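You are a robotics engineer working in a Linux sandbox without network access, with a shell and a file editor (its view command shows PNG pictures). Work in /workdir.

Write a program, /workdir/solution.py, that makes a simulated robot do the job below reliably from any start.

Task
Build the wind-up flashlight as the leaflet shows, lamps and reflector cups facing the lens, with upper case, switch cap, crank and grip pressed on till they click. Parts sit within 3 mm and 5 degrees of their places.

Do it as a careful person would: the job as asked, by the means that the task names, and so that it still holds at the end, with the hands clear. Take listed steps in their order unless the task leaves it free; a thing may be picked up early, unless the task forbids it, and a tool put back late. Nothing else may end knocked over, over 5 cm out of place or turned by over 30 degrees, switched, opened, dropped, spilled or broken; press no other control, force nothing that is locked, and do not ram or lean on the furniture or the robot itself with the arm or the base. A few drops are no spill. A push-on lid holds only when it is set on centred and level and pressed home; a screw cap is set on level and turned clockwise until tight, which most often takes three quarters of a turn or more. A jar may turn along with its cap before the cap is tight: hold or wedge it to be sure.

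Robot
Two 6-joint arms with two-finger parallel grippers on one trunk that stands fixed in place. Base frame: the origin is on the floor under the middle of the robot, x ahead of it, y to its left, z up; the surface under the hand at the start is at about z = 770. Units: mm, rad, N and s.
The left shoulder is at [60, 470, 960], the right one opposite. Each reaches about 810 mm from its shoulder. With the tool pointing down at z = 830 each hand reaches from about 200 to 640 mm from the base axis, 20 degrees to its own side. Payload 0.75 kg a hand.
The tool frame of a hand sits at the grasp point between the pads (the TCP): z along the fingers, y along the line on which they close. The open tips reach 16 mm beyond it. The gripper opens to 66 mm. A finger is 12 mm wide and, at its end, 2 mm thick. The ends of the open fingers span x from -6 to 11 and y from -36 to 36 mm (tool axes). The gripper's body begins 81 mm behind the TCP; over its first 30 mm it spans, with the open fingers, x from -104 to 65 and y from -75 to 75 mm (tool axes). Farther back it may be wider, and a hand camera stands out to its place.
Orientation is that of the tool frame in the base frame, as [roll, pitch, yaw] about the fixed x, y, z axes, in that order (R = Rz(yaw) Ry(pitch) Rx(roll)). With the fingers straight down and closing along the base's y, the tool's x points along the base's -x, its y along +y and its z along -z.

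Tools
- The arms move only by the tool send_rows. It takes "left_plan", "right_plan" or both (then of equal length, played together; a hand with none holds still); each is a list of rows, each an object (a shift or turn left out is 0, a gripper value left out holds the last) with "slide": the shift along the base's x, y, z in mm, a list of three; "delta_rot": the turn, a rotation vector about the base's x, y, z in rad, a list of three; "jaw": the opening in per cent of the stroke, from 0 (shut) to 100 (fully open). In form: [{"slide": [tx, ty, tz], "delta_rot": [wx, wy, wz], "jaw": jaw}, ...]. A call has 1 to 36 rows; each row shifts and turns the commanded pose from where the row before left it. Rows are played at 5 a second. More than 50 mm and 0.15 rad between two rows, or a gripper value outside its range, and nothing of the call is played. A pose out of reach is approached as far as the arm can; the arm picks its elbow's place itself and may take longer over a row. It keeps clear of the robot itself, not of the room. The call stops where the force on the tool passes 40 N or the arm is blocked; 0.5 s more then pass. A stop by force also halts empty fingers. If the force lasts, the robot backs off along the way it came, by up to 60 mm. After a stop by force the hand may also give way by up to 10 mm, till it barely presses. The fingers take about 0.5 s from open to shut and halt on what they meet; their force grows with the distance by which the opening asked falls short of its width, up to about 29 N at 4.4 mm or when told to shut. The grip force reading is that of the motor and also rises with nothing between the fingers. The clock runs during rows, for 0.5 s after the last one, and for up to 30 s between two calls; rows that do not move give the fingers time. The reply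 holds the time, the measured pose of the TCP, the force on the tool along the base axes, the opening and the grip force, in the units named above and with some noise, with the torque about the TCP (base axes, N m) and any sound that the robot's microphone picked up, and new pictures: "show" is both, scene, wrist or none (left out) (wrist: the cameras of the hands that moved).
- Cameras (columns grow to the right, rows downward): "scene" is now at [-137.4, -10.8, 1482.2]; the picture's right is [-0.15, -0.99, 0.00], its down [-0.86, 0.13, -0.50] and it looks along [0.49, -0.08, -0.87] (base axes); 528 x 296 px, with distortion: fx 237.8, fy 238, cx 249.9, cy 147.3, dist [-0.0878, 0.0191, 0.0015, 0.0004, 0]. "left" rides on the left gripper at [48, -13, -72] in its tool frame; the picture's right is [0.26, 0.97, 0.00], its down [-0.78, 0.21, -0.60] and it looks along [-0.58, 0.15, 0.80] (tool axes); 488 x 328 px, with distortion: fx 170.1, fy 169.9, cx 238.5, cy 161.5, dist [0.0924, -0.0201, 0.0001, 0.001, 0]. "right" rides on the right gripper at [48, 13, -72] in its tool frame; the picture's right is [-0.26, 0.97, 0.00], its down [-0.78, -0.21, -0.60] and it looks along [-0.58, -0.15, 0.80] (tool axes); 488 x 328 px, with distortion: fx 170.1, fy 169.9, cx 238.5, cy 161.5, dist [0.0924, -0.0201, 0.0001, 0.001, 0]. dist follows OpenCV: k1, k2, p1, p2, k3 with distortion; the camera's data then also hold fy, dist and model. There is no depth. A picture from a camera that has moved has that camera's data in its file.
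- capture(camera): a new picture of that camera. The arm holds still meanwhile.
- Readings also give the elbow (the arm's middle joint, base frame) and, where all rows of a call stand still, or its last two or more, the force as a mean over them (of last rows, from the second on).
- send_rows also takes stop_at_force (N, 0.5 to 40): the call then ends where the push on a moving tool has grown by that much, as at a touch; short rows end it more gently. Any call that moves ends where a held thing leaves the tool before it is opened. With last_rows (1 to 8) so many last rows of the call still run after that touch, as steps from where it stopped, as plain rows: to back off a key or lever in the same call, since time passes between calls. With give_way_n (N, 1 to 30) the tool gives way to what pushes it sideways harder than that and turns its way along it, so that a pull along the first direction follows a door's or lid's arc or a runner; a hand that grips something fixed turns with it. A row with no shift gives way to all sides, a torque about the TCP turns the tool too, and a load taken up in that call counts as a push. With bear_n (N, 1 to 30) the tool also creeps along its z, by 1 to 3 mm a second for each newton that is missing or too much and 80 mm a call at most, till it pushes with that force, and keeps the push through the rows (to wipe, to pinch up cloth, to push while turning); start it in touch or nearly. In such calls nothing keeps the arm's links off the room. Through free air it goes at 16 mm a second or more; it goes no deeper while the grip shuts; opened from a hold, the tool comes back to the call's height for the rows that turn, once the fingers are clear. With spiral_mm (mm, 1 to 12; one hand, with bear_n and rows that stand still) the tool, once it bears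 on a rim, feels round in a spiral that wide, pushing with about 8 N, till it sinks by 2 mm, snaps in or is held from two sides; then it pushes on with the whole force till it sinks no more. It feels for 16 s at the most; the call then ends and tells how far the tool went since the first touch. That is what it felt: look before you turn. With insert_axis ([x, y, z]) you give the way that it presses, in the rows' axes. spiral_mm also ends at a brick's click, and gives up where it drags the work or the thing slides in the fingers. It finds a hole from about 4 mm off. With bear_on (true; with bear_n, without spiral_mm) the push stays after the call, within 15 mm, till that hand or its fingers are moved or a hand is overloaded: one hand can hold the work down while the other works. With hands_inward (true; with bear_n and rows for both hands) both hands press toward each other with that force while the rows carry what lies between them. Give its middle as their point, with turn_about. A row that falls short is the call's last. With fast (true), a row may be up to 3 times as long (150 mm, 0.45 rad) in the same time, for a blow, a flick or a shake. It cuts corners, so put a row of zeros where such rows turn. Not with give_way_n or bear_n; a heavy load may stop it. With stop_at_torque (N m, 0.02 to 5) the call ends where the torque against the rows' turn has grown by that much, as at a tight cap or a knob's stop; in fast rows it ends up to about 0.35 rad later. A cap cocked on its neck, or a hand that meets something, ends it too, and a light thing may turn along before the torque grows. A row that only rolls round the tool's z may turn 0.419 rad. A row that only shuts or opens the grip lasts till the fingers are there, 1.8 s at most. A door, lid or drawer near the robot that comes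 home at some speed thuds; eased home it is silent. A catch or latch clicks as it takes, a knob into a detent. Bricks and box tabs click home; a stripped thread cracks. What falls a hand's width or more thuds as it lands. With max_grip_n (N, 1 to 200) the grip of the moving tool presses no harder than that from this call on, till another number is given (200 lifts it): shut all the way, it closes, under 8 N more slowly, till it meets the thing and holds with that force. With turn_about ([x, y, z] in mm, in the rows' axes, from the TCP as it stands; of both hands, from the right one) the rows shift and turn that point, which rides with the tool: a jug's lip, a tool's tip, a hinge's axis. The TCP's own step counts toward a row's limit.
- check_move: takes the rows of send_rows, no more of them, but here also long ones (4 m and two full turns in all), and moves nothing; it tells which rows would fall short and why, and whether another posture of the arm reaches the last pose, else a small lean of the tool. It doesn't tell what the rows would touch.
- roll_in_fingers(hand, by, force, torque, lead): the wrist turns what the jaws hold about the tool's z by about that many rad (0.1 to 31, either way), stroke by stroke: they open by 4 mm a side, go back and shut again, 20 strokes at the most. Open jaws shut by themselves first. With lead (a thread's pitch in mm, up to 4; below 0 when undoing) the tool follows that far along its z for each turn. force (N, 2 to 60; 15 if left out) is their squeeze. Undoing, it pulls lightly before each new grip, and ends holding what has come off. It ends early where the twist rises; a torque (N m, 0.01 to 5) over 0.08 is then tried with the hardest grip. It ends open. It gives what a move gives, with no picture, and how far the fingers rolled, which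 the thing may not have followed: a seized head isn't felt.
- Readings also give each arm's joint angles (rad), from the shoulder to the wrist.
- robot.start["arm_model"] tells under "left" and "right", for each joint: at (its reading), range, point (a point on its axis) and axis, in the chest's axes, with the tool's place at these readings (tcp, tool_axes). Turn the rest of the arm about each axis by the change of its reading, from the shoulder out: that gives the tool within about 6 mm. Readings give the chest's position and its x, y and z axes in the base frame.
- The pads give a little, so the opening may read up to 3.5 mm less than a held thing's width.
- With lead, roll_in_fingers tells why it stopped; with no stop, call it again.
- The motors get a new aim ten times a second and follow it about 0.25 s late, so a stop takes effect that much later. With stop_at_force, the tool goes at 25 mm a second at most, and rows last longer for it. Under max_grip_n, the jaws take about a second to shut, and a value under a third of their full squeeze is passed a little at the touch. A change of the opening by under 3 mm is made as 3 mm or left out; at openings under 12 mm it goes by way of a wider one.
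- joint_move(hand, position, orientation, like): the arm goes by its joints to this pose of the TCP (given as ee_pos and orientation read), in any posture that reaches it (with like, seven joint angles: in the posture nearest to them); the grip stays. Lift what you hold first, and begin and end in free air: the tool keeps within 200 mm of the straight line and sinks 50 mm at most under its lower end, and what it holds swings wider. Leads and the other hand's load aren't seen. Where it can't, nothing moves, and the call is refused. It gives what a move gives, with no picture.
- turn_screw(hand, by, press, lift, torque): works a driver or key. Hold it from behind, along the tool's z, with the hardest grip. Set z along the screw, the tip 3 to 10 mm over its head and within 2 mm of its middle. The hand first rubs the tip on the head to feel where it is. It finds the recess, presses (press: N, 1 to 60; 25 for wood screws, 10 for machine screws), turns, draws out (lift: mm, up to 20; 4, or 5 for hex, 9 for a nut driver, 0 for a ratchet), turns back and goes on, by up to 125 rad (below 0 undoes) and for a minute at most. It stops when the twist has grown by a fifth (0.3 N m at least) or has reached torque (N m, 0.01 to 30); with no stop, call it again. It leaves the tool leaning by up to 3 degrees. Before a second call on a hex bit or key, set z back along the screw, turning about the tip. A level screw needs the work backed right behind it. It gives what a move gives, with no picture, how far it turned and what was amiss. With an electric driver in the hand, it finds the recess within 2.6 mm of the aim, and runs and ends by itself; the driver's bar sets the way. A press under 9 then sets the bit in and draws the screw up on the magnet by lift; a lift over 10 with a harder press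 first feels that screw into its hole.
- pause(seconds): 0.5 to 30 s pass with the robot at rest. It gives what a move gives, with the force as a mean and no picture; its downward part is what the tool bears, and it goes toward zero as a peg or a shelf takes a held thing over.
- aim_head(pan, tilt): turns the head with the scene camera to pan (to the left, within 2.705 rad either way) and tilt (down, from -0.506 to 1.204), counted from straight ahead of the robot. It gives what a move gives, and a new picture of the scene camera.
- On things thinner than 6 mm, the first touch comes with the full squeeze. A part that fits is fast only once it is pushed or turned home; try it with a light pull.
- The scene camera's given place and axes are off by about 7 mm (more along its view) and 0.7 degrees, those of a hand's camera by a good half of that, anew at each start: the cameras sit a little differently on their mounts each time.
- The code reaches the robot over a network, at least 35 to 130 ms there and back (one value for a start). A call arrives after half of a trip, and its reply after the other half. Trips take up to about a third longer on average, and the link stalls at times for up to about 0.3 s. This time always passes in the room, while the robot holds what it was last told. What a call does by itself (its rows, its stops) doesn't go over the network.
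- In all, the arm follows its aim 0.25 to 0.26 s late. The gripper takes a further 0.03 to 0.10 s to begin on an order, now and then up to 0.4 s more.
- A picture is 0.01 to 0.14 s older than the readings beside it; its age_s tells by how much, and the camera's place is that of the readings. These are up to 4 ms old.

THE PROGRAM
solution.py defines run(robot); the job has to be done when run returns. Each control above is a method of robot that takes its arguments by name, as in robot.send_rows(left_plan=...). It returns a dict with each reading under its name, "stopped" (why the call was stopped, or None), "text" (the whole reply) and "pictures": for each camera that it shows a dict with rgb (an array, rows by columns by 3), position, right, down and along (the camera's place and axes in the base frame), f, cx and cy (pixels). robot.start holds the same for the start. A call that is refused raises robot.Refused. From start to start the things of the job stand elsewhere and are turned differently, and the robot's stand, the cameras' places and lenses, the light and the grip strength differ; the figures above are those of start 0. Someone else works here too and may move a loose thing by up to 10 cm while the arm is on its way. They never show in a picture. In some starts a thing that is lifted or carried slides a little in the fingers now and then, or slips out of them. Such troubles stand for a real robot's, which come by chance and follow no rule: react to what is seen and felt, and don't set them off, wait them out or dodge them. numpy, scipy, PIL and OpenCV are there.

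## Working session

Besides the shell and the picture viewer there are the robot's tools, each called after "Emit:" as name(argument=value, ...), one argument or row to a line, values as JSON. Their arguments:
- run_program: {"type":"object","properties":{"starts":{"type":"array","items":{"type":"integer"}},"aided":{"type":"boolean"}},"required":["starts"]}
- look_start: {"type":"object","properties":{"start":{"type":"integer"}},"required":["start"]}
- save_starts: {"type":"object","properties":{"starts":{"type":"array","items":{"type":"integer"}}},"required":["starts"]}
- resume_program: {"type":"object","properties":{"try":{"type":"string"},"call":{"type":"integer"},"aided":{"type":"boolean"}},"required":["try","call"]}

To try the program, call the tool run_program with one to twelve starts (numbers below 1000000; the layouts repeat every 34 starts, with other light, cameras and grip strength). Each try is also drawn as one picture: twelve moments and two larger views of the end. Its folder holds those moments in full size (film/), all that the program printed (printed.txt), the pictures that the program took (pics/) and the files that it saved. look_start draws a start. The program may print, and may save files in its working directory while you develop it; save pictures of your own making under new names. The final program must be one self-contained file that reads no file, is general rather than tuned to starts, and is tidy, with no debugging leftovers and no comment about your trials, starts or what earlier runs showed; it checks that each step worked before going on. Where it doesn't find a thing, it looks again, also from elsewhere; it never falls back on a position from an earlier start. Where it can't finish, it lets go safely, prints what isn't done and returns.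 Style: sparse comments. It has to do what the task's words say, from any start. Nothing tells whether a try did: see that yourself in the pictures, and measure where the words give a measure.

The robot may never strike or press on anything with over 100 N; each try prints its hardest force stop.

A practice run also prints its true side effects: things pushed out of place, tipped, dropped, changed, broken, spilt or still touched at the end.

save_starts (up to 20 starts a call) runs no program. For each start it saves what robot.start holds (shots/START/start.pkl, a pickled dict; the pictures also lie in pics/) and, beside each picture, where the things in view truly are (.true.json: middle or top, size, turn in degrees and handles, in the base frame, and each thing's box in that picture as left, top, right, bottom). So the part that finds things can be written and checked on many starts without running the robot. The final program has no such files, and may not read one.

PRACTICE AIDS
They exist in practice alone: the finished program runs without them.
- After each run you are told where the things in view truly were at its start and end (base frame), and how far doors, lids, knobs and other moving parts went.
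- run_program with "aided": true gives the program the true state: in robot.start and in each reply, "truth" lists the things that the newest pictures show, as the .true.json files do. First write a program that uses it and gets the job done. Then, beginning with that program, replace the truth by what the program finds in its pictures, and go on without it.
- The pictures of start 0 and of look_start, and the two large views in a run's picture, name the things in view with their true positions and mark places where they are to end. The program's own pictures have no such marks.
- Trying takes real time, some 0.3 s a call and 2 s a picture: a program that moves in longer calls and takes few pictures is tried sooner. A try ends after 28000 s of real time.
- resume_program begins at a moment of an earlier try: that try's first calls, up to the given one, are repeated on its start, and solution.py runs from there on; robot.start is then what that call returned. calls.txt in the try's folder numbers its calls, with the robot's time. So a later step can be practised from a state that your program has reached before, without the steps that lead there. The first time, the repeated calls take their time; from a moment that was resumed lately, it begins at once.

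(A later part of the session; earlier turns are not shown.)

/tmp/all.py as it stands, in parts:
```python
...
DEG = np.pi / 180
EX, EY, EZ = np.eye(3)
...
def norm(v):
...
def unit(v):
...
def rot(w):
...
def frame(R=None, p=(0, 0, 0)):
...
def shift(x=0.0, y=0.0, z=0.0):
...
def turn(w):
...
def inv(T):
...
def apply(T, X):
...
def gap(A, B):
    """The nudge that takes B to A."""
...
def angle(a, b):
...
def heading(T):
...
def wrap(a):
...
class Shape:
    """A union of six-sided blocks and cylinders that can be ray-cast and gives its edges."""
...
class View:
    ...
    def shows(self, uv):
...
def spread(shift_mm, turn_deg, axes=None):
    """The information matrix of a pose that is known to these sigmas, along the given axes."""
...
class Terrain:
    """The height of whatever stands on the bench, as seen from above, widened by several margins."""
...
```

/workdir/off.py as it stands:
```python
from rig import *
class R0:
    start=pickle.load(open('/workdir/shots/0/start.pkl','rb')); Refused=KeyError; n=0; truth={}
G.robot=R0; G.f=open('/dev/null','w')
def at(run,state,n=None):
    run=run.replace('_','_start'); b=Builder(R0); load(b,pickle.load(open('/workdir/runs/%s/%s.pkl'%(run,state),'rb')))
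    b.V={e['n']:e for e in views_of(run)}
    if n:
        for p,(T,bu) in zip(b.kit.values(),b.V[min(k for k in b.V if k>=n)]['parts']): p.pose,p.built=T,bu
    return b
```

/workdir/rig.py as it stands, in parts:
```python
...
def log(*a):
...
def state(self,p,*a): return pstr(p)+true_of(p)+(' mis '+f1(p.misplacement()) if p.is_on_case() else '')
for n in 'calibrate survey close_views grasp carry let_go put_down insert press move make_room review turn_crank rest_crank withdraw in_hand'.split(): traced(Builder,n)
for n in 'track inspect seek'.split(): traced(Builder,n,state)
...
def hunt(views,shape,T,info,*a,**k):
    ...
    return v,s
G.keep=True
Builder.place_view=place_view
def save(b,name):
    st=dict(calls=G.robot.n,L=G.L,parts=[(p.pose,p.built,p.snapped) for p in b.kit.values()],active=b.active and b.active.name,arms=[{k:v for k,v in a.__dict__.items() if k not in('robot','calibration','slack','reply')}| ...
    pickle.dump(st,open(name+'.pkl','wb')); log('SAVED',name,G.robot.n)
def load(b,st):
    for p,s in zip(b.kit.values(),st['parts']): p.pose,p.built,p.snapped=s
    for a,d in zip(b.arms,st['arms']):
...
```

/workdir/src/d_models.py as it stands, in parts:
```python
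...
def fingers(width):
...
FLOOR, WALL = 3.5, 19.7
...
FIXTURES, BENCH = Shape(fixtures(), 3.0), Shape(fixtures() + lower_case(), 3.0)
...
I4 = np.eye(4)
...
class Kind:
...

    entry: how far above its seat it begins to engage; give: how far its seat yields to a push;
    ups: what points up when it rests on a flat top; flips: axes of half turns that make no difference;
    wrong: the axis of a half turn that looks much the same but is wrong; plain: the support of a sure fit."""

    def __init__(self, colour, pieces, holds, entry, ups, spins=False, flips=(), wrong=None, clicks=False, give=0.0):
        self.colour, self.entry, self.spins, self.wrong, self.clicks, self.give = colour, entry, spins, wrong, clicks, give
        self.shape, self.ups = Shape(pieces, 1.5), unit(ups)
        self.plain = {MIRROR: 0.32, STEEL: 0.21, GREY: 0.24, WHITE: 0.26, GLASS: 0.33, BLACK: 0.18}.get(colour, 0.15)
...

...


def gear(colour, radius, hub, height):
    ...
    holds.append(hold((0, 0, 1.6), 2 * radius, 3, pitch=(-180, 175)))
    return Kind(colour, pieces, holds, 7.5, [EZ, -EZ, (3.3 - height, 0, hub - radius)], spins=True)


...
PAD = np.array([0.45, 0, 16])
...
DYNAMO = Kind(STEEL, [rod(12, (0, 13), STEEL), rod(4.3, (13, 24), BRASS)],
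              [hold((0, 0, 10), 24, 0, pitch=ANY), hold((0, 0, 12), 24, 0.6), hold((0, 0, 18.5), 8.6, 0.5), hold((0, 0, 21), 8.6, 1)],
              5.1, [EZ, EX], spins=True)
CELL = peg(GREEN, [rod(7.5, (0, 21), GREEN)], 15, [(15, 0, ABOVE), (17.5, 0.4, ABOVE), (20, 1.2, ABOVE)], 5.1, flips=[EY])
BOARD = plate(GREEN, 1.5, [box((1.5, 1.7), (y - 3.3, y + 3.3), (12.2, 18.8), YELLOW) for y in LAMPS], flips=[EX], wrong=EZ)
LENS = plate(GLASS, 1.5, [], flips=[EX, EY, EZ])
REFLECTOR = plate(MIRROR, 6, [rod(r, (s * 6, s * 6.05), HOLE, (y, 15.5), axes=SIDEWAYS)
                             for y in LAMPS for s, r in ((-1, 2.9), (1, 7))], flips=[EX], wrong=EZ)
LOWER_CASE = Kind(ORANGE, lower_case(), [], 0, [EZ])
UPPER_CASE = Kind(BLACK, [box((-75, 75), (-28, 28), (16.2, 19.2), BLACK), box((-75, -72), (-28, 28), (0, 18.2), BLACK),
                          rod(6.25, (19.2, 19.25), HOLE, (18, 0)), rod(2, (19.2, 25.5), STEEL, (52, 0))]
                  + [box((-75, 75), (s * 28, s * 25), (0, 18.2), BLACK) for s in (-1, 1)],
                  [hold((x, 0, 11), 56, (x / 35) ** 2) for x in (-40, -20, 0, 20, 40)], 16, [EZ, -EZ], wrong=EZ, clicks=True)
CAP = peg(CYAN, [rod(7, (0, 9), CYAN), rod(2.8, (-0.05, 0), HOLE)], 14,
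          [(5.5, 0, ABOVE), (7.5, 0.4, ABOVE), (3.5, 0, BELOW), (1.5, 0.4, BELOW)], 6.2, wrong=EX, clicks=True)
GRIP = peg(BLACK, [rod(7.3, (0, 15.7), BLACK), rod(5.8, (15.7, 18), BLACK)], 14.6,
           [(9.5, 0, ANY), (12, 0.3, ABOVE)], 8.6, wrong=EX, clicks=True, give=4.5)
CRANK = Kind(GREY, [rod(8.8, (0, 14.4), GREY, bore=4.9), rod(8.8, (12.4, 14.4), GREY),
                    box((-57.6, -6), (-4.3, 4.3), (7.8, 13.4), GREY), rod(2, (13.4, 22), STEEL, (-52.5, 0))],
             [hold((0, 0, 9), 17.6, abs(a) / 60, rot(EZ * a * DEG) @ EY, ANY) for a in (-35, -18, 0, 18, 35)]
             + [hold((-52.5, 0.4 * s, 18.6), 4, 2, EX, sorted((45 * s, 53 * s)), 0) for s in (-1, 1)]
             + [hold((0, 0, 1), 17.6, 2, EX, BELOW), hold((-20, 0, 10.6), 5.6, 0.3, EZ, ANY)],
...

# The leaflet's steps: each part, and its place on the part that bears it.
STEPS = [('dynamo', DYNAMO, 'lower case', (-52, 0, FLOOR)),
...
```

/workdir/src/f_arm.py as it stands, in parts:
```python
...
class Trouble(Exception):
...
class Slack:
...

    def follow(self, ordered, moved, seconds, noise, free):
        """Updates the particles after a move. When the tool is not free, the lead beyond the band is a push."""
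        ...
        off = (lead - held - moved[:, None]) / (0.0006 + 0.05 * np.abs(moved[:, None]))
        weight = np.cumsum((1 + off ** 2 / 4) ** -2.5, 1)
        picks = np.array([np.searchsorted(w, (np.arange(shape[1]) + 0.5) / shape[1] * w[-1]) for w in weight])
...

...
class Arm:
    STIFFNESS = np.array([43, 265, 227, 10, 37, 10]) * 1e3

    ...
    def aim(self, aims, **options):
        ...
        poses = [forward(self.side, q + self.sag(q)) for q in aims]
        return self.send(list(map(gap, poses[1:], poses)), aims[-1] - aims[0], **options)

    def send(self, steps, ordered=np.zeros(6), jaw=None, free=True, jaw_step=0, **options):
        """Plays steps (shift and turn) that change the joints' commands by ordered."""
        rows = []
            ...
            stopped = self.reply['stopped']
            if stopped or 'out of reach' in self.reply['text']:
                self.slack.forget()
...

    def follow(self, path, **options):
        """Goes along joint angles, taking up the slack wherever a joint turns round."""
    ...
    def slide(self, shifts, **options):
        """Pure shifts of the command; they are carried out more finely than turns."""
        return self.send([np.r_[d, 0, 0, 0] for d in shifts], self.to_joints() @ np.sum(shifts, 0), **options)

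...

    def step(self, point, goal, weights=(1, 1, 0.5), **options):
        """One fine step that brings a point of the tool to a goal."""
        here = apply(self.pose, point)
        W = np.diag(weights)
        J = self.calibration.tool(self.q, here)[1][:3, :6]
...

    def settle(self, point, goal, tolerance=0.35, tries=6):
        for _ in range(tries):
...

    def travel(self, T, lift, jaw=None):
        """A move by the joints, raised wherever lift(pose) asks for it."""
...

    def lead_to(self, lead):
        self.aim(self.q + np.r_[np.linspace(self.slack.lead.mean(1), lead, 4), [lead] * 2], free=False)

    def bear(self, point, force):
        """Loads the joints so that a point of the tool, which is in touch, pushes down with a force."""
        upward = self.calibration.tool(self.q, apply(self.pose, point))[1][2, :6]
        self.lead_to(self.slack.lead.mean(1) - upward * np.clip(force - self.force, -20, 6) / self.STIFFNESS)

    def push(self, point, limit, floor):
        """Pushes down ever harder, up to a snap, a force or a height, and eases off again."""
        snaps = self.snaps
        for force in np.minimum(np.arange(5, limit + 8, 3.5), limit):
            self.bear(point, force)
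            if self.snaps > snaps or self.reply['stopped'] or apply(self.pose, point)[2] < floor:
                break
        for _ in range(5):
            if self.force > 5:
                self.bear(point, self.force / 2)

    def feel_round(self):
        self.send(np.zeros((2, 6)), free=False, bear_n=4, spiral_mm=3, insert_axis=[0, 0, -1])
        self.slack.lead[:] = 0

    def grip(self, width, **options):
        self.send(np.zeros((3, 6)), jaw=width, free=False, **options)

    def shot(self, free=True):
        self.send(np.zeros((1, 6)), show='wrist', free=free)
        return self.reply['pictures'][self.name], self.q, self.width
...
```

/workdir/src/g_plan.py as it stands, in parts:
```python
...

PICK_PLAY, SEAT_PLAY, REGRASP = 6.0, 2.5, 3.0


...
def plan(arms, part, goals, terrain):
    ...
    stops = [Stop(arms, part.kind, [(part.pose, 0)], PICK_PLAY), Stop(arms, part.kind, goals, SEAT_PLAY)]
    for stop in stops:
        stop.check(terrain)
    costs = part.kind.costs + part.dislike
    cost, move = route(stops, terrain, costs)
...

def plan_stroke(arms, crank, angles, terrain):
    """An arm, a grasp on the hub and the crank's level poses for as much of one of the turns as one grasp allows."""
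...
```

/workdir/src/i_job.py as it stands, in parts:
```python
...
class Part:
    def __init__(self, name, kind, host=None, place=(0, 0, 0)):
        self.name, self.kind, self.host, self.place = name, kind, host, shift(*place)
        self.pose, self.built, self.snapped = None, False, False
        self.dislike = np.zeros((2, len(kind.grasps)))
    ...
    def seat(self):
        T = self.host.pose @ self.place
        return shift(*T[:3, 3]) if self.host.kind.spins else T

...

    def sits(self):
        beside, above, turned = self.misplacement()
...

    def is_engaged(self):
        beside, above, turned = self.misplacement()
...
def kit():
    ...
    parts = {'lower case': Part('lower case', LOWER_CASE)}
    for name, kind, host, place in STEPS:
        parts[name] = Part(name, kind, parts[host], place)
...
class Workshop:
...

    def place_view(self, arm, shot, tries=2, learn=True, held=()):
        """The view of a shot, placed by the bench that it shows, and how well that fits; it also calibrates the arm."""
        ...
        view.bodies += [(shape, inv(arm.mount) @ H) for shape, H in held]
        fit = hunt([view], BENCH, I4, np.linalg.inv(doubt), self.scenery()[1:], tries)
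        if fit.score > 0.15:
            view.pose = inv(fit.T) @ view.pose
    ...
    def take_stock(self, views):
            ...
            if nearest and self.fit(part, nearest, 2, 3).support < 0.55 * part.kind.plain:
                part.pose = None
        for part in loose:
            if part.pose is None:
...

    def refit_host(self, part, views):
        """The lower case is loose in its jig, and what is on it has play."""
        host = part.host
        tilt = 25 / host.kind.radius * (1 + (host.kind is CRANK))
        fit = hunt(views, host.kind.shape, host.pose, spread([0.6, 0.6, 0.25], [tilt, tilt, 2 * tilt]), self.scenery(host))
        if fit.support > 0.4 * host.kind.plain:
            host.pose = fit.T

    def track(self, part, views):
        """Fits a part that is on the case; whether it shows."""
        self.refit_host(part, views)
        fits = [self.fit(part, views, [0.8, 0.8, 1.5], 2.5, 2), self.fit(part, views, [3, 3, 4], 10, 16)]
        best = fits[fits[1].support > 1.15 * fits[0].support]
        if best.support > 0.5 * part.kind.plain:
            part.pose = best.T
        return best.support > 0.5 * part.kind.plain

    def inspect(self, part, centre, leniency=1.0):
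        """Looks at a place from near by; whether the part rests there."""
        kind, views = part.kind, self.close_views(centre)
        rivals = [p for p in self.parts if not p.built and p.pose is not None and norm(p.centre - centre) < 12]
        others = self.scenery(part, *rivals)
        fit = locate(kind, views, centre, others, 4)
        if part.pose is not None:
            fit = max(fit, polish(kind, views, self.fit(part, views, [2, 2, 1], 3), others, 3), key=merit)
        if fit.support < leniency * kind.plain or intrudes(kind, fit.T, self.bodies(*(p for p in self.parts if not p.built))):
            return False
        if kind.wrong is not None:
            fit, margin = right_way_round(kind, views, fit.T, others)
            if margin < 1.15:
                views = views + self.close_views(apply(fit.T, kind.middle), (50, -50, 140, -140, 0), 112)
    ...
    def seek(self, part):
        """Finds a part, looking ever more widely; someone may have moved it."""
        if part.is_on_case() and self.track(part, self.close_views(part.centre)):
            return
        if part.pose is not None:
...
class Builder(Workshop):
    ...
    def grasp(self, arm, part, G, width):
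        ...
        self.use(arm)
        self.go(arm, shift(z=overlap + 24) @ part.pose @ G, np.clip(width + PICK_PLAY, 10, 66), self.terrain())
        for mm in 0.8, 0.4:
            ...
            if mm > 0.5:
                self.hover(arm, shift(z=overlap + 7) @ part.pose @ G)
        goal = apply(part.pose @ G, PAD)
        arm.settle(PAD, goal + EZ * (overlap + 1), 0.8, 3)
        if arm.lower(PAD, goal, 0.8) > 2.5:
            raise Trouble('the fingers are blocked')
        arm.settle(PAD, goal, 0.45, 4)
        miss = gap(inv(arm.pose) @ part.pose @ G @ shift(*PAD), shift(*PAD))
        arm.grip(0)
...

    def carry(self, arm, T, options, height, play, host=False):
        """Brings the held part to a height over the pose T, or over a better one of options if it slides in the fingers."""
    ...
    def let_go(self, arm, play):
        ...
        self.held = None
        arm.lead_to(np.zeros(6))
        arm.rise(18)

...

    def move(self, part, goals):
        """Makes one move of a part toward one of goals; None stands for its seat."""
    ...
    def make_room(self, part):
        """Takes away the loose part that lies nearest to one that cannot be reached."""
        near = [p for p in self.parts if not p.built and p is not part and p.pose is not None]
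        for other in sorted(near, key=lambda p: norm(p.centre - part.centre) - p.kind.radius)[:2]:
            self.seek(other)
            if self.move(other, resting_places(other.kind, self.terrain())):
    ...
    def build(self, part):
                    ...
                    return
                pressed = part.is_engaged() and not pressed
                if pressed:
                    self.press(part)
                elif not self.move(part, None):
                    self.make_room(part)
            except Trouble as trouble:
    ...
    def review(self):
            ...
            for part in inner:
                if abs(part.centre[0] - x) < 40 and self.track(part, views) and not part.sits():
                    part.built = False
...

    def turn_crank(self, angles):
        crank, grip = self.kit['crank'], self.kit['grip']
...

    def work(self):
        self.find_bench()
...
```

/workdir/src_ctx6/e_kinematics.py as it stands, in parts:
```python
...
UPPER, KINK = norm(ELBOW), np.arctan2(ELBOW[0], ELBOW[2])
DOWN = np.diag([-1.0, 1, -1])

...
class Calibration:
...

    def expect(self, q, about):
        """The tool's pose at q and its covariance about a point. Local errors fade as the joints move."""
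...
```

```bash
cd /workdir; cp -r src src_032; python - <<'EOF'
import re
def sub(fn, old, new, n=1):
    s=open(fn).read(); assert s.count(old)>=1, (fn, old[:60]); assert n!=1 or s.count(old)==1,(fn,old[:60],s.count(old)); open(fn,'w').write(s.replace(old,new))
def between(fn, a, b, new):
    s=open(fn).read(); i=s.index(a); j=s.index(b,i+1) if b else len(s); open(fn,'w').write(s[:i]+new+s[j:])
f='src/f_arm.py'
between(f,"    def follow(self, ordered, moved","        weight = np.cumsum",'''    def follow(self, orders, moved, seconds, noise, free):
        """Updates the particles after a run of orders. When the tool is not free, the lead beyond the band is a push."""
        shape = self.band.shape
        orders = orders[..., None] + np.zeros(shape)
        orders[-1] += noise @ self.random.normal(size=(noise.shape[1], shape[1]))
        held, lead = self.lead, self.lead + orders.sum(0)
        if not free:
            self.lead = lead - moved[:, None]
            return
        for order in orders:
            held = np.clip(held + order, -self.band, self.band)
        held *= np.exp(-seconds / 17)
        off = (lead - held - moved[:, None]) / (0.0006 + 0.05 * np.abs(moved[:, None]))
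''')
sub(f,"aims[-1] - aims[0], **options)","np.diff(aims, axis=0), **options)")
sub(f,'''ordered=np.zeros(6), jaw=None, free=True, jaw_step=0, **options):
        """Plays steps (shift and turn) that change the joints' commands by ordered."""''','''orders=np.zeros((1, 6)), jaw=None, free=True, jaw_step=0, **options):
        """Plays steps (shift and turn) that change the joints' commands by orders."""''')
between(f,"            if stopped or 'out of reach'","    def follow(self, path",'''            if stopped or 'out of reach' in self.reply['text'] or 'bear_n' in options:
                self.slack.forget()
                if 'bear_n' in options or 'now the measured one' in (stopped or ''):
                    self.slack.lead -= 0.6 * self.sag(self.q)[:, None]
                if stopped and free:
                    raise Trouble(stopped)
                return
        rough = np.linalg.pinv(chain(self.side, self.q)[1])[:, 3:] * 0.004 * np.any(np.array(steps)[:, 3:])
        noise = np.c_[np.eye(6) * 0.0005 * np.any(steps), rough]
        free = free and (len(rows) > 3 or abs(self.force) < self.TOUCH)
        self.slack.follow(orders, self.q - q, min(self.time - then - 0.2 * len(rows), 20), noise, free)

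''')
sub(f,"    STIFFNESS = np.array([43, 265, 227, 10, 37, 10]) * 1e3","    STIFFNESS, TOUCH = np.array([43, 265, 227, 10, 37, 10]) * 1e3, 5.5")
sub(f,"self.to_joints() @ np.sum(shifts, 0), **options)","shifts @ self.to_joints().T, **options)")
between(f,"    def settle(","    def travel(",'''    def settle(self, point, goal, tolerance=0.4, tries=6):
        for _ in range(tries):
            if norm((goal - apply(self.pose, point)) * [1, 1, 0.4]) < tolerance or self.force > self.TOUCH + 1:
                return
            self.step(point, goal)
        if norm((goal - apply(self.pose, point)) * [1, 1, 0.4]) > 3.5:
            raise Trouble('the hand does not get there')

    def lower(self, point, goal, depth, guided=-np.inf, force=TOUCH):
        """Lowers a point of the tool over a goal until it is down to depth or bears with a force; returns its height.

        Below the height guided, it is left to the seat to steer."""
        before = np.inf
        for _ in range(22):
            here = apply(self.pose, point)
            height = here[2] - goal[2]
            if height < depth + 0.4 or self.force > force + 4 * (before - height > 1):
                break
            before = height
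            self.step(point, np.r_[(here if height < guided else goal)[:2], goal[2] + max(height - 2.4, depth - 0.6)])
        return apply(self.pose, point)[2] - goal[2]

    def ease(self):
        for _ in range(4):
            if self.force > self.TOUCH - 1:
                self.slide([EZ * min(0.6 * self.force - 1.5, 3)], free=False)

    def rise(self, height):
        start = apply(self.pose, PAD)
        for z in np.linspace(0, 1, int(height / 5) + 2)[1:] ** 1.3 * height:
            self.step(PAD, start + EZ * z)

''')
between(f,"    def lead_to(","    def shot(",'''    def bear(self, point, force):
        """Loads the joints so that a point of the tool, which is in touch, pushes down with a force."""
        upward = self.calibration.tool(self.q, apply(self.pose, point))[1][2, :6]
        load = -upward * np.clip(force - self.force, -20, 6) / self.STIFFNESS
        self.aim(self.q + self.slack.lead.mean(1) + np.outer([0, 0.33, 0.67, 1, 1, 1], load), free=False)

    def push(self, point, limit, floor):
        """Pushes down ever harder, up to a snap, a force or a height, and lets up again; whether it snapped."""
        snaps = self.snaps
        for force in np.minimum(np.arange(8, limit + 8, 3.5), limit):
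            self.bear(point, force)
            if self.snaps > snaps or self.reply['stopped'] or apply(self.pose, point)[2] < floor:
                break
        for _ in range(5):
            if self.force > 7:
                self.bear(point, self.force / 2 + 1)
        return self.snaps > snaps

    def feel_round(self, radius):
        self.send(np.zeros((2, 6)), free=False, bear_n=4, spiral_mm=radius, insert_axis=[0, 0, -1])

    def grip(self, width):
        self.send(np.zeros((3, 6)), jaw=width, free=width > 0)

''')
sub(f,"    def step(self, point, goal, weights=(1, 1, 0.5), **options):","    def step(self, point, goal, **options):")
sub(f,"W = np.diag(weights)","W = np.diag([1, 1, 0.5])")

f='src/e_kinematics.py'
sub(f,"    def expect(self, q, about):",'''    def loosen(self, mm):
        """Allows for the mat, which lies loose, having been pushed and turned by about so much."""
        lever = inv(self.room)[:3, 3] - shoulder(self.side) - self.error[self.BASE]
        ways = np.zeros((21, 3))
        ways[self.BASE] = np.c_[EX, EY, np.cross(lever, EZ) / MAT_LEVER]
        ways[0, 2] = self.side / MAT_LEVER
        self.doubt = self.doubt + mm ** 2 * ways @ ways.T

    def expect(self, q, about):''')
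sub(f,"DOWN = np.diag([-1.0, 1, -1])","DOWN, MAT_LEVER = np.diag([-1.0, 1, -1]), 250.0")

f='src/d_models.py'
sub(f,'''    entry: how far above its seat it begins to engage; give: how far its seat yields to a push;
''','''    entry: how far above its seat it begins to engage; give: how far its seat yields to a push;
    aside: how far toward the lens it keeps on the way down, to pass its neighbour;
''')
sub(f,"wrong=None, clicks=False, give=0.0):","wrong=None, clicks=False, give=0.0, aside=0.0):")
sub(f,"        self.shape, self.ups = Shape(pieces, 1.5), unit(ups)","        self.shape, self.ups, self.aside = Shape(pieces, 1.5), unit(ups), aside * EX")
sub(f,"hub - radius)], spins=True)","hub - radius)], spins=True, aside=2.5)")
sub(f,"[], flips=[EX, EY, EZ])","[], flips=[EX, EY, EZ], aside=3)")
sub(f,"(1, 7))], flips=[EX], wrong=EZ)","(1, 7))], flips=[EX], wrong=EZ, aside=3)")
sub(f,"clicks=True, give=4.5)","clicks=True, give=3.0)")
between(f,"# The leaflet's steps","EASIEST",'''# The leaflet's steps: each part, and its place on the part that bears it. The crank's weight tips the drive gear
# on its pin, so its arm is set over the switch cap, which keeps that tilt under 5 degrees.
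STEPS = [('dynamo', DYNAMO, 'lower case', shift(-52, 0, FLOOR)),
         ('first cell', CELL, 'lower case', shift(34.1, 15.2, FLOOR)),
         ('second cell', CELL, 'lower case', shift(34.1, -15.2, FLOOR)),
         ('small gear', gear(WHITE, 15.8, 5.8, 18), 'lower case', shift(-32, 0, 17.1)),
         ('middle gear', gear(YELLOW, 17.8, 5.8, 14), 'lower case', shift(-8, 0, 21.8)),
         ('drive gear', gear(RED, 19.6, 4.5, 25.5), 'lower case', shift(18.1, 0, 26.3)),
         ('lamp board', BOARD, 'lower case', shift(50.3, 0, FLOOR)),
         ('reflector', REFLECTOR, 'lower case', shift(60.8, 0, FLOOR)),
         ('lens', LENS, 'lower case', shift(71.25, 0, FLOOR)),
         ('upper case', UPPER_CASE, 'lower case', shift(0, 0, 20)),
         ('switch cap', CAP, 'upper case', shift(52, 0, 19.3)),
         ('crank', CRANK, 'drive gear', shift(0, 0, 17) @ turn(EZ * np.pi)),
         ('grip', GRIP, 'crank', shift(-52.5, 0, 13.7))]
''')

f='src/g_plan.py'
between(f,"def plan_stroke(",None,'''def plan_stroke(arms, part, motions, terrain):
    """An arm, a grasp and the part's pose, of all that look alike, by which it can be led through some motions."""
    stop = Stop(arms, part.kind, [(part.pose, 0)], PICK_PLAY)
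    stop.check(terrain)
    costs = stop.costs + [strain(arm, motions[:, None] @ stop.poses()).max(0) for arm in arms]
    costs += (part.kind.costs + part.dislike)[:, stop.grasp]
    if not np.isfinite(costs).any():
        raise Trouble(f'there is no room to take the {part.name}')
    k, i = np.unravel_index(costs.argmin(), costs.shape)
    return k, stop.grasp[i], stop.places[stop.turn[i]]
''')

f='src/i_job.py'
sub(f,"host=None, place=(0, 0, 0)):","host=None, place=I4):")
sub(f,"name, kind, host, shift(*place)","name, kind, host, place")
sub(f,"self.pose, self.built, self.snapped = None, False, False","self.pose, self.built, self.snapped, self.felt = None, False, False, False")
sub(f,"return shift(*T[:3, 3]) if self.host.kind.spins else T","return frame(self.place[:3, :3], T[:3, 3]) if self.host.kind.spins else T")
between(f,"    def sits(","    def is_engaged",'''    def sits(self, leniency=1.0):
        """The pictures tell the tilt of a small part only roughly, but one that is perched on its seat is well off."""
        beside, above, turned = self.misplacement()
        return np.hypot(beside, above) < 2.3 * leniency and turned < (3.5 + 70 / self.kind.radius) * leniency

''')
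between(f,"        fit = hunt([view], BENCH, I4, np.linalg.inv(doubt)","        if fit.score > 0.15",'''        others = self.scenery()[1:]
        fit = hunt([view], BENCH, I4, np.linalg.inv(doubt), others, tries)
        if learn and fit.score < 0.35:
            pushed = np.diag([1, 1, 0, 0, 0, MAT_LEVER ** -2]) * 7 ** 2
            wide = hunt([view], BENCH, I4, np.linalg.inv(doubt + pushed), others, 8)
            if wide.score > max(1.2 * fit.score + 0.03, 0.27):
                fit = wide
                self.loosen(7)
''')
sub(f,"    def place_view(",'''    def loosen(self, mm):
        for arm in self.arms:
            arm.calibration.loosen(mm)

    def place_view(''')
between(f,"    def refit_host(","    def inspect(",'''    def refit_host(self, part, views):
        """The case is loose in its jig and takes along what is built into it; the crank has play of its own."""
        lower, upper, crank = (self.kit[name] for name in ('lower case', 'upper case', 'crank'))
        case = upper if upper.snapped else lower
        level = frame(rot(EZ * heading(case.pose)), (*case.pose[:2, 3], case.place[2, 3]))
        fit = hunt(views, case.kind.shape, level, spread([0.6, 0.6, 0.25], [0.3, 0.3, 0.6]), self.scenery(case))
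        if fit.support > 0.4 * case.kind.plain:
            moved = fit.T @ inv(case.pose)
            for other in self.kit.values():
                if other.built or other in (lower, case):
                    other.pose = moved @ other.pose
        if part.host is crank:
            fit = hunt(views, CRANK.shape, crank.pose, spread([0.6, 0.6, 0.4], [1.5, 1.5, 4]), self.scenery(crank), 4)
            if fit.support > 0.4 * CRANK.plain:
                crank.pose = fit.T

    def track(self, part, views, widely=False):
        """Fits a part that is on the case; whether it shows. One that was felt to reach its seat needs to show less well."""
        self.refit_host(part, views)
        best, least = self.fit(part, views, [0.8, 0.8, 1.5], 2.5, 2), 0.25 if part.felt else 0.5
        for mm, degrees, tries, needed in [([3, 3, 4], 10, 16, 0.55), ([8, 5, 6], 25, 96, 0.8)][:1 + widely]:
            if best.support < (np.inf if tries < 50 else 0.8 * part.kind.plain):
                fit = self.fit(part, views, mm, degrees, tries)
                if fit.support > max(1.25 * best.support + 0.02, needed * part.kind.plain):
                    best = fit
        if best.support > least * part.kind.plain:
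            part.pose = best.T
        return best.support > least * part.kind.plain

''')
sub(f,"self.track(part, self.close_views(part.centre)):\n            return","self.track(part, self.close_views(part.centre), not part.felt):\n            return")
sub(f,"shift(z=overlap + 24) @","shift(z=overlap + 26) @")
sub(f,"shift(z=overlap + 7) @","shift(z=overlap + 9) @")
sub(f,"arm.settle(PAD, goal + EZ * (overlap + 1), 0.8, 3)","arm.settle(PAD, goal + EZ * (overlap + 2), 0.8, 4)")
sub(f,"arm.settle(PAD, goal, 0.45, 4)\n","arm.ease()\n        arm.settle(PAD, goal, 0.5, 3)\n")
between(f,"    def carry(","    def move(",'''    def carry(self, arm, T, options, offset, play, host=False):
        """Brings the held part to an offset from the pose T, or from a better one of options if it slides in the fingers."""
        part, H, width = self.held
        terrain, near, far = self.terrain(), shift(*offset), shift(*offset + 14 * EZ)
        self.go(arm, far @ T @ inv(H), None, terrain, apply(H, part.kind.shape.points[::5]))
        for looks in range(5):
            before = part.seat if host else I4
            slid = self.in_hand(arm, host)
            H, moved = self.held[1], (part.seat if host else I4) @ inv(before)
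            T, options = moved @ T, [(moved @ S, cost) for S, cost in options]
            if slid < 1.5 and looks:
                return T
            if slid > 2:
                T = best_place(arm, part.kind, H, options, terrain, width + play)
                if T is None:
                    break
                if norm(gap(T @ inv(H), arm.pose)[3:]) > 12 * DEG:
                    self.go(arm, far @ T @ inv(H), None, terrain, apply(H, part.kind.shape.points[::5]))
            self.hover(arm, near @ T @ inv(H), 0.7)
        raise Trouble(f'the {part.name} has slid in the fingers')

    def let_go(self, arm, play):
        part, H, width = self.held
        if arm.width > 0.7:
            part.pose = arm.pose @ H
        arm.ease()
        arm.grip(min(max(width, arm.width) + play + 0.5, 66))
        self.held = None
        self.loosen(1.0)
        arm.rise(18)

    def put_down(self, arm, T):
        T = self.carry(arm, T, [(shift(z=z) @ T, z) for z in (0, 2, 4)], 10 * EZ, PICK_PLAY)
        arm.lower(PAD, apply(T @ inv(self.held[1]), PAD), -0.3)
        self.let_go(arm, PICK_PLAY)

    def engage(self, arm, T):
        """Lowers the held part into its seat, feeling for it where it is caught.

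        Returns the pose in which to let it go, how far that is over the seat, the tool's point that is to meet the seat,
        and the seat's place."""
        part, snaps = self.held[0], arm.snaps
        kind = part.kind
        for radius in 3, 4, 5:
            rise = apply(T, kind.middle)[2] - apply(part.seat, kind.middle)[2]
            T = self.carry(arm, T, seats(part), kind.aside + EZ * (kind.entry + 9 - rise), SEAT_PLAY, True)
            rise = apply(T, kind.middle)[2] - apply(part.seat, kind.middle)[2]
            goal = apply(part.seat, EZ * kind.entry) - EZ * kind.entry
            point = apply(self.held[1] @ inv(T), part.seat[:3, 3] + EZ * rise)
            caught = max(min(kind.entry - 2 - kind.give, 0.62 * kind.entry), rise + 1)
            if kind.aside.any():
                arm.settle(point, goal + 0.7 * kind.aside + EZ * (kind.entry + 1.5), 1.0, 3)
            arm.settle(point, goal + EZ * (kind.entry + 1.8), 0.35)
            heights = [np.inf, arm.lower(point, goal, rise - 0.7 * kind.give, kind.entry - 1.5 - kind.give)]
            while caught < heights[-1] < heights[-2] - 1.5 and arm.snaps == snaps:
                arm.feel_round(radius)
                heights.append(apply(arm.pose, point)[2] - goal[2])
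            self.check_hold(arm)
            if heights[-1] <= caught or arm.snaps > snaps:
                return T, rise, point, goal
            arm.ease()
            self.loosen(1.0)
            arm.rise(10)
        raise Trouble(f'the {part.name} does not find its seat')

    def insert(self, arm, T):
        """Sets the held part into its seat and pushes it home."""
        part, snaps = self.held[0], arm.snaps
        kind = part.kind
        T, rise, point, goal = self.engage(arm, T)
        height = apply(arm.pose, point)[2] - goal[2]
        if arm.snaps == snaps and height > rise + 1.5 + kind.clicks:
            height = arm.lower(point, goal, rise, np.inf, 8)
        if kind.clicks:
            part.snapped = arm.snaps > snaps or arm.push(point, 31, goal[2] - 2.5 - 2 * kind.give)
        self.let_go(arm, SEAT_PLAY)
        part.pose, part.felt = shift(z=-rise) @ T, height < 1.8

    def press(self, part):
        """Presses a part home with the shut fingertips; whether there was room to."""
        kind, terrain = part.kind, self.terrain()
        top = apply(part.pose, kind.top) if kind.clicks else part.centre + kind.top - kind.middle
        poses = LOOKOUTS.copy()
        poses[:, :3, 3] = top + EZ * 3 - poses[:, :3, :3] @ PAD
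        choices = [cheapest(poses, strain(arm, poses) + (arm is not self.active), lambda T: terrain.crowding(T, 0))
                   for arm in self.arms]
        arm, (T, _) = min(zip(self.arms, choices), key=lambda choice: choice[1][1])
        if T is None:
            return False
        self.use(arm)
        self.go(arm, shift(z=22) @ T, 0, terrain)
        self.look(arm)
        self.hover(arm, shift(z=8) @ T)
        self.look(arm)
        tips = PAD + np.array([[-4.85, 0, 0], [4.85, 0, 0]])
        lowness = np.exp(-(tips - PAD) @ T[2, :3] / 0.7)
        point, snaps = lowness @ tips / lowness.sum(), arm.snaps
        depth = -max(part.misplacement()[1], 0) - 3 - kind.give
        arm.settle(point, top + EZ * 3)
        height = arm.lower(point, top, depth, 0, 7)
        if kind.clicks and not part.snapped:
            part.snapped = arm.snaps > snaps or height > depth + 0.4 and arm.push(point, 33, top[2] + depth - 2)
        arm.ease()
        self.loosen(1.0)
        arm.rise(15)
        return True

''')
sub(f,"        part.pose = None\n        arm.rise(max(lift, 12))","        part.pose, part.felt = None, False\n        arm.rise(max(lift, 12))")
sub(f,'''        near = [p for p in self.parts if not p.built and p is not part and p.pose is not None]
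''','''        near = [p for p in self.parts if not p.built and p is not part and p.pose is not None
                and norm(p.centre - part.centre) < p.kind.radius + part.kind.radius + 45]
''')
sub(f,"        arm.lead_to(np.zeros(6))\n        arm.rise(12)","        arm.ease()\n        arm.rise(12)")
sub(f,'''                pressed = part.is_engaged() and not pressed
                if pressed:
                    self.press(part)
                elif not self.move(part, None):
                    self.make_room(part)''','''                pressed = not pressed and part.is_engaged() and self.press(part)
                if not pressed and not self.move(part, None):
                    self.make_room(part)''')
sub(f,"self.track(part, views) and not part.sits():","self.track(part, views) and not part.sits(1.5):")
between(f,"    def turn_crank(","    def work(",'''    def swing_crank(self, by):
        """Takes the crank by its grip, lifts its arm level and winds it on by an angle."""
        crank, grip = self.kit['crank'], self.kit['grip']
        level = frame(rot(EZ * heading(crank.pose)), crank.seat[:3, 3])
        path = [level @ turn(EZ * a) for a in np.linspace(0, by, 2 + int(abs(by) / 0.2))]
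        motions = np.array(path + [path[-1] @ turn(-3 * DEG * EY)]) @ inv(crank.pose)
        k, grasp, grip.pose = plan_stroke(self.arms, grip, motions, self.terrain(grip))
        arm = self.arms[k]
        grip.dislike[k, grasp] += 0.5
        self.grasp(arm, grip, GRIP.grasps[grasp], GRIP.widths[grasp])
        start, crank_in_hand = arm.pose, inv(arm.pose) @ crank.pose
        for T in motions @ start:
            arm.line(T, free=False)
            arm.step(PAD, apply(T, PAD), free=False)
            crank.pose = arm.pose @ crank_in_hand
        self.let_go(arm, PICK_PLAY)

    def rest_crank(self):
        """Sees to it that the crank's arm lies on the switch cap and its hub is down."""
        crank, grip = self.kit['crank'], self.kit['grip']
        for _ in range(8):
            try:
                self.free_hand()
                views = self.close_views(crank.centre)
                self.refit_host(crank, views)
                crank.pose = hunt(views, CRANK.shape, crank.pose, spread(1.5, [3, 3, 7]), self.scenery(crank, grip), 16).T
                grip.pose = grip.seat
                left = wrap(heading(self.kit['upper case'].pose) + np.pi - heading(crank.pose))
                if abs(left) > 10 * DEG:
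                    self.swing_crank(np.clip(left, -0.9, 0.9))
                elif angle(crank.pose[:3, 2], EZ) < 5.3 * DEG or not self.press(crank):
                    return
            except Trouble as trouble:
                print(f'crank: {trouble}')
        raise Missing('the crank does not rest on the switch cap')

''')
s=open('rig.py').read()
s=s.replace("put_down insert press move make_room review turn_crank","put_down insert engage press move make_room review swing_crank")
s=s.replace("(p.pose,p.built,p.snapped) for p in b.kit.values()","(p.pose,p.built,p.snapped,p.felt) for p in b.kit.values()").replace("p.pose,p.built,p.snapped=s","p.pose,p.built,p.snapped,p.felt=(*s,False)[:4]")
s=s.replace("G.keep=True\n","G.keep=True\n_lo=Builder.loosen\ndef loosen(self,mm):\n    if mm>2: log('LOOSEN',mm)\n    _lo(self,mm)\nBuilder.loosen=loosen\n")
open('rig.py','w').write(s)
EOF
cat dev.py | head -20; cat t20.py; cat lint.py | head -20
```

```text
import glob,pickle,sys,time
for _f in sorted(glob.glob('/workdir/src/*.py')):
    exec(compile(open(_f).read(),_f,'exec'))
np.set_printoptions(suppress=True,linewidth=200,precision=2)
def sheet(ims,cols,out='/workdir/v/a.png'):
    H=max(i.shape[0] for i in ims); W=max(i.shape[1] for i in ims)
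    o=np.zeros((H*((len(ims)+cols-1)//cols),W*min(cols,len(ims)),3),np.uint8)
    for k,i in enumerate(ims): o[k//cols*H:k//cols*H+i.shape[0],k%cols*W:k%cols*W+i.shape[1]]=i
    cv2.imwrite(out,o[...,::-1])
def overlay(view,items,centre=None,size=(120,120),s=3,label='',others=(),gamma=1.0,flip=True):
    """items: list of (shape,T)"""
    outs=[Outline(view,sh,T,[b for k,b in enumerate(items) if k!=i]+list(others)) for i,(sh,T) in enumerate(items)]
    if centre is None:
        uv=outs[0].uv; centre=(uv.min(0)+uv.max(0))/2 if len(uv) else view.c
    x0=np.array(centre)-np.array(size)/2
    g=np.stack(np.meshgrid(np.arange(int(size[0]*s)),np.arange(int(size[1]*s))),-1)/s+x0
    im=(255*(np.clip(view.sample(g),0,255)/255)**gamma).astype(np.uint8)
    for k,o in enumerate(outs):
        for u,b in zip(o.uv,o.border):
            p=np.rint((u-x0)*s).astype(int)
from dev import *
class FakeArm:
    def __init__(s,side,B): s.side=side; s.calibration=Calibration(side); s.calibration.room=inv(B); s.name='LR'[side>0]
def rough_pose(L,n,k):
    c,t=true_part(L,n)
    if c is None: return None
    yaw=(t['yaw']+90)*DEG; tilt=t['tilt']
    if tilt>160: up=k.ups[-1] if k is CRANK else -EZ
    elif tilt>70: up=k.ups[1]
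    else: up=k.ups[0]
    R=rot(EZ*yaw)@align(up,EZ)
    if 10<tilt<70: R=rot(np.cross(EZ,mat_edge(c)[1])*tilt*DEG)@R
    return set_down(k,R,c)
if __name__=='__main__':
  for L in sys.argv[1].split(',') if sys.argv[1]!='all' else range(34):
    B=case_of(int(L)); arms=[FakeArm(-1,B),FakeArm(1,B)]; K=kit(); P=list(K.values())[1:]; out=[]; t0=time.time()
    for p in P: p.pose=rough_pose(L,p.name,p.kind)
    for p in P:
        if p.pose is None or len(sys.argv)>2: p.pose=p.seat; continue
        ter=Terrain([(BENCH,I4)]+[(o.kind.shape,o.pose) for o in P if o is not p and o.pose is not None]); txt=[]
        for leg in range(4):
            m=plan(arms,p,seats(p),ter)
            if m is None: txt.append('FAIL'); break
            a,g,T0,T1,last=m; G=p.kind.grasps[g]; l0,l1=(angle((T@G)[:3,2],-EZ)/DEG for T in(T0,T1))
            txt.append('%s%.0f/%.0f'%(arms[a].name,l0,l1)+('w%.0f'%p.kind.widths[g] if len(set(p.kind.widths))>1 else '')+('^' if last and T1[2,3]-p.seat[2,3]>1 and T1[2,2]>0 else '')); p.pose=T1
            if last: break
        p.pose=p.seat; out.append(p.name.replace(' ','')[:4]+':'+'>'.join(txt))
    crank=K['crank']; ter=Terrain([(BENCH,I4)]+[(o.kind.shape,o.pose) for o in P[:-2]]); crank.pose=crank.seat@turn(EY*-7*DEG)
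    for _ in range(6):
        left=wrap(np.pi-heading(crank.pose))
        if abs(left)<5*DEG: break
        try: k,g,path=plan_stroke(arms,crank,[left]+[left-2*np.pi*np.sign(left)]*int(abs(left)>2.6),ter)
        except Trouble: out.append('NOSTROKE'); break
        ls=[angle((T@CRANK.grasps[g])[:3,2],-EZ)/DEG for T in path]
        out.append('%s:%.0f..%.0f l%.0f'%(arms[k].name,heading(path[0])/DEG,heading(path[-1])/DEG,max(ls))); crank.pose=path[-1]@turn(EY*-7*DEG)
    print(L,' '.join(out),'%.0fs'%(time.time()-t0),flush=True)
import sys,dis,builtins,types,re
src=open(sys.argv[1]).read(); code=compile(src,'x','exec'); g={}; exec(code,g); used=set()
def walk(c):
    for i in dis.get_instructions(c):
        if i.opname in('LOAD_GLOBAL','LOAD_NAME'):
            used.add(i.argval)
            if i.argval not in g and not hasattr(builtins,i.argval) and i.opname=='LOAD_GLOBAL': print('undefined',i.argval,'in',c.co_name)
        if i.opname in('LOAD_ATTR','LOAD_METHOD'): used.add(i.argval)
    for k in c.co_consts:
        if isinstance(k,types.CodeType): walk(k)
walk(code)
print('unused',[k for k in g if k not in used and not k.startswith('__')],[k+'.'+m for k,v in g.items() if isinstance(v,type) and v.__module__=='builtins' for m in vars(v) if m not in used and not m.startswith('__')])
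print('long',[n+1 for n,l in enumerate(src.split('\n')) if len(l)>135])
```

```bash
cd /workdir; cat > ed.py <<'EOF'
def sub(fn, old, new, n=1):
    fn='/workdir/'+fn; s=open(fn).read(); assert s.count(old)>=1, (fn, old[:60]); assert n!=1 or s.count(old)==1,(fn,old[:60],s.count(old)); open(fn,'w').write(s.replace(old,new))
def between(fn, a, b, new):
    fn='/workdir/'+fn; s=open(fn).read(); i=s.index(a); j=s.index(b,i+1) if b else len(s); open(fn,'w').write(s[:i]+new+s[j:])
EOF
python - <<'EOF'
from ed import *
f='src/i_job.py'
between(f,"    def track(","    def inspect(",'''    def track(self, part, views):
        """Fits a part that is on the case; whether it shows. One that was felt to reach its seat may show less well."""
        self.refit_host(part, views)
        plain, least = part.kind.plain, 0.25 if part.felt else 0.5
        best, fit = self.fit(part, views, [0.8, 0.8, 1.5], 2.5, 2), self.fit(part, views, [3, 3, 4], 10, 16)
        if fit.support > max(1.25 * best.support + 0.02, 0.55 * plain):
            best = fit
        if best.support < 1.3 * least * plain and not part.built and not part.snapped:
            fit = self.fit(part, views, [8, 5, 6], 25, 96)
            best = fit if fit.support > 0.85 * plain else best
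        if best.support > least * plain:
            part.pose = best.T
        return best.support > least * plain

''')
sub(f,"self.close_views(part.centre), not part.felt):","self.close_views(part.centre)):")
between('t20.py',"    crank=K['crank']","    print(L,",'''    crank,grip=K['crank'],K['grip']; ter=Terrain([(BENCH,I4)]+[(o.kind.shape,o.pose) for o in P[:-1]])
    for a0 in -.5,.5:
        crank.pose=crank.seat@turn(EZ*a0)@turn(EY*-9*DEG); grip.pose=grip.seat; ter=Terrain([(BENCH,I4)]+[(o.kind.shape,o.pose) for o in P[:-1]])
        level = frame(rot(EZ * heading(crank.pose)), crank.seat[:3, 3]); path = [level @ turn(EZ * a) for a in np.linspace(0, -a0, 4)]
        motions = np.array(path + [path[-1] @ turn(-3 * DEG * EY)]) @ inv(crank.pose)
        try: k,g,T=plan_stroke(arms,grip,motions,ter); out.append('%s%.0f'%(arms[k].name,angle((T@GRIP.grasps[g])[:3,2],-EZ)/DEG))
        except Trouble: out.append('NOSTROKE')
''')
sub('t20.py',"if p.pose is None or len(sys.argv)>2:","if p.pose is None or len(sys.argv)>2 and p.name not in sys.argv[2]:")
EOF
cat src/*.py > /tmp/all.py; python lint.py /tmp/all.py
cat > t46.py <<'EOF'
from off import *
import sys
b=at('032_7','s10')
for n in sorted(b.V):
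    if 747<n<925:
        e=b.V[n]; arm=b.arms[e['arm']=='right']
        shot=({**e['shot'][0],'rgb':cv2.imdecode(e['png'],1)},*e['shot'][1:])
        if n==803: b.loosen(1.0)
        t=time.time(); d0=arm.calibration.doubt[18,18]
        v,s=b.place_view(arm,shot,held=[(b.kit[e['held'][0]].kind.shape,e['held'][1])] if e['held'] else ())
        print(n,arm.name[0],'%.2f>%.2f'%(e['score'],s),(gap(v.pose,e['pose'])*U).round(1),'%.1fs'%(time.time()-t))
EOF
(python t20.py 29,7,8,12,15,9,2,30,0,21,24 crank,grip > /tmp/t20.txt 2>&1 &) ; python t46.py; cat /tmp/t20.txt
```

```text
unused ['run'] []
long [448, 619, 1059]
750 r 0.31>0.31 [0. 0. 0. 0. 0. 0.] 0.5s
752 r 0.33>0.33 [0. 0. 0. 0. 0. 0.] 0.5s
755 r 0.43>0.43 [0. 0. 0. 0. 0. 0.] 0.1s
757 r 0.30>0.30 [0. 0. 0. 0. 0. 0.] 0.5s
760 r 0.30>0.30 [0. 0. 0. 0. 0. 0.] 0.5s
772 r 0.42>0.42 [0. 0. 0. 0. 0. 0.] 0.2s
774 r 0.42>0.42 [-0. -0.  0.  0.  0.  0.] 0.2s
803 r 0.27>0.42 [-0.7  1.8 -0.9 -0.2 -0.2  0.2] 0.2s
805 r 0.31>0.51 [-1.8  1.6 -1.5 -0.4 -0.1  0.1] 0.2s
808 r 0.26>0.43 [-1.5  1.5 -1.4 -0.2 -0.2  0.2] 0.2s
827 l 0.49>0.52 [-0.6  0.6 -0.3 -0.1 -0.   0. ] 0.2s
849 r 0.32>0.44 [-1.7  3.2 -0.7 -0.1 -0.   0.3] 0.2s
851 r 0.35>0.45 [-0.9  2.3 -0.6 -0.1  0.   0.2] 0.2s
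853 r 0.41>0.45 [-1.7  1.5 -0.4 -0.3 -0.1  0.2] 0.2s
856 r 0.38>0.51 [-0.4  2.1 -0.8 -0.1 -0.2  0.2] 0.2s
858 r 0.36>0.49 [-0.7  2.4 -1.2 -0.2 -0.1  0.2] 0.2s
861 r 0.42>0.55 [-0.7  2.4 -1.2 -0.2 -0.1  0.2] 0.1s
863 r 0.35>0.44 [-0.5  2.5 -0.7 -0.1 -0.   0.2] 0.2s
865 r 0.46>0.49 [-1.4  1.5 -0.3 -0.4 -0.1  0.1] 0.1s
868 r 0.38>0.49 [-0.3  2.1 -0.8 -0.1 -0.2  0.2] 0.1s
870 r 0.36>0.45 [-1.2  2.4 -0.4 -0.2 -0.   0.3] 0.2s
874 r 0.37>0.45 [-1.1  2.3 -0.3 -0.2 -0.   0.3] 0.2s
894 r 0.24>0.36 [-1.9  1.9 -0.6 -0.4 -0.1  0.3] 0.2s
896 r 0.27>0.35 [-1.9  1.8 -0.5 -0.4 -0.1  0.3] 0.4s
909 r 0.35>0.49 [-0.2  2.6 -1.  -0.2 -0.1  0.1] 0.2s
911 r 0.33>0.42 [-1.2  1.4 -1.3 -0.5 -0.3  0.2] 0.1s
914 r 0.34>0.51 [-0.3  2.2 -1.2 -0.1 -0.2  0.2] 0.2s
916 r 0.40>0.51 [ 0.2  2.5 -0.7 -0.1 -0.1  0.2] 0.2s
918 r 0.33>0.50 [ 0.   2.3 -0.6 -0.  -0.1  0.2] 0.2s
920 r 0.37>0.52 [-0.2  2.6 -0.9 -0.2 -0.1  0.1] 0.2s
922 r 0.30>0.41 [-2.   1.6 -0.6 -0.3 -0.1  0.3] 0.2s
29 cran:R37/53w4 grip:R38/53 R45 L37 1s
7 cran:R37/53w4 grip:R38/53 R37 R43 1s
8 cran:R3/3w6>R37/53w4 grip:R23/67 R37 R43 1s
12 cran:R36/36w18>R31/23w18 grip:R30/60 R24 R29 1s
15 cran:R37/53w4 grip:R45/45 L23 L29 1s
9 cran:R46/38w18 grip:L8/8>L38/53 L6 L14 2s
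```

```bash
cd /workdir; python - <<'EOF'
from ed import *
sub('src/g_plan.py',"""    for stop in stops:
        stop.check(terrain)
    costs = part""","""    if part.kind.clicks:
        stops[1].keep(part.kind.widths[stops[1].grasp] > FIRM_WIDTH)
    for stop in stops:
        stop.check(terrain)
    costs = part""")
sub('src/g_plan.py',"PICK_PLAY, SEAT_PLAY, REGRASP = 6.0, 2.5, 3.0","PICK_PLAY, SEAT_PLAY, REGRASP = 6.0, 2.5, 3.0\nFIRM_WIDTH = 10.0  # a narrower pinch cannot press a part home")
EOF
(python t20.py 29,7,8,12,15,9,2,30,0,21,24,1,3,4,5,6,10 crank,grip > /tmp/t20.txt 2>&1 &) ; python t20.py 11,13,14,16,17,18,19,20,22,23,25,26,27,28,31,32,33 crank,grip; sleep 3; cat /tmp/t20.txt; free -m
cat > solution.py <<'EOF'
import sys; sys.path.insert(0,'/workdir')
import rig
def run(robot): rig.start(robot)
EOF
```

```text
11 cran:R45/46w4>R17/8w18 grip:R30/60 R9 R16 1s
13 cran:R37/54w4>L2/8w18 grip:R23/67 L14 L21 1s
14 cran:R37/54w4>R32/23w18 grip:R25/67 R16 R31 1s
16 cran:R37/54w4>R17/8w18 grip:R23/67 R9 R16 1s
17 cran:L37/54w4>L2/8w18 grip:R25/67 L14 L21 1s
18 cran:R37/54w4>R17/8w18 grip:R30/60 R9 R16 1s
19 cran:R37/54w4>L2/8w18 grip:R23/67 L14 L21 1s
20 cran:R4/4w6>R37/54w4>R9/0w18 grip:R30/60 R2 R2 2s
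22 cran:R37/54w4>R17/8w18 grip:R30/60 R9 R16 1s
23 cran:L37/54w4>L2/8w18 grip:R30/60 R9 R16 1s
25 cran:R3/3w6>R37/54w4>R9/0w18 grip:R23/67 R2 R2 2s
26 cran:R45/46w4>R9/0w18 grip:R30/60 R2 R2 1s
27 cran:R3/3w6>R37/54w4>R9/0w18 grip:R23/67 R2 R2 2s
28 cran:R37/54w4>R32/23w18 grip:R30/60 R16 R31 1s
31 cran:R45/46w4>L2/8w18 grip:R38/53 L6 L14 1s
32 cran:R3/3w6>R37/54w4>R32/23w18 grip:R30/60 R16 R31 1s
33 cran:R45/46w4>L2/8w18 grip:R23/67 L6 L14 1s
29 cran:L45/46w4>L22/30w18 grip:R38/53 R45 L37 1s
7 cran:R37/54w4>L29/38w18 grip:R38/53 R37 R43 1s
8 cran:R3/3w6>R37/54w4>L29/38w18 grip:R23/67 R37 R43 1s
12 cran:R36/36w18>R31/23w18 grip:R30/60 R24 R29 1s
15 cran:R37/54w4>L13/23w18 grip:R45/45 L23 L29 1s
9 cran:R46/38w18 grip:L8/8>L38/53 L6 L14 2s
2 cran:R45/46w4>L22/30w18 grip:R38/53 R31 R28 1s
30 cran:R11/11w6>R45/46w4>L2/8w18 grip:L38/53 L6 L14 2s
0 cran:R45/46w4>L2/8w18 grip:R23/67 L6 L14 1s
21 cran:R3/3w6>R37/54w4>R2/8w18 grip:R23/67 R2 R2 2s
24 cran:R45/45w18>L38/53w4>L6/15w18 grip:R30/60 R9 R16 2s
1 cran:R37/54w4>L13/23w18 grip:R22/23 R16 R23 1s
3 cran:R37/54w4>L2/8w18 grip:R38/53 L14 L21 1s
4 cran:R37/54w4>R17/8w18 grip:R23/67 R9 R16 1s
5 cran:R45/46w4>R9/0w18 grip:R30/60 R2 R2 1s
6 cran:R37/54w4>R9/0w18 grip:R0/0>R38/53 R2 R2 2s
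10 cran:R37/54w4>R32/23w18 grip:R38/53 R16 R31 1s
               total        used        free      shared  buff/cache   available
Mem:            3984         351        3481          13         386        3633
Swap:              0           0           0
```

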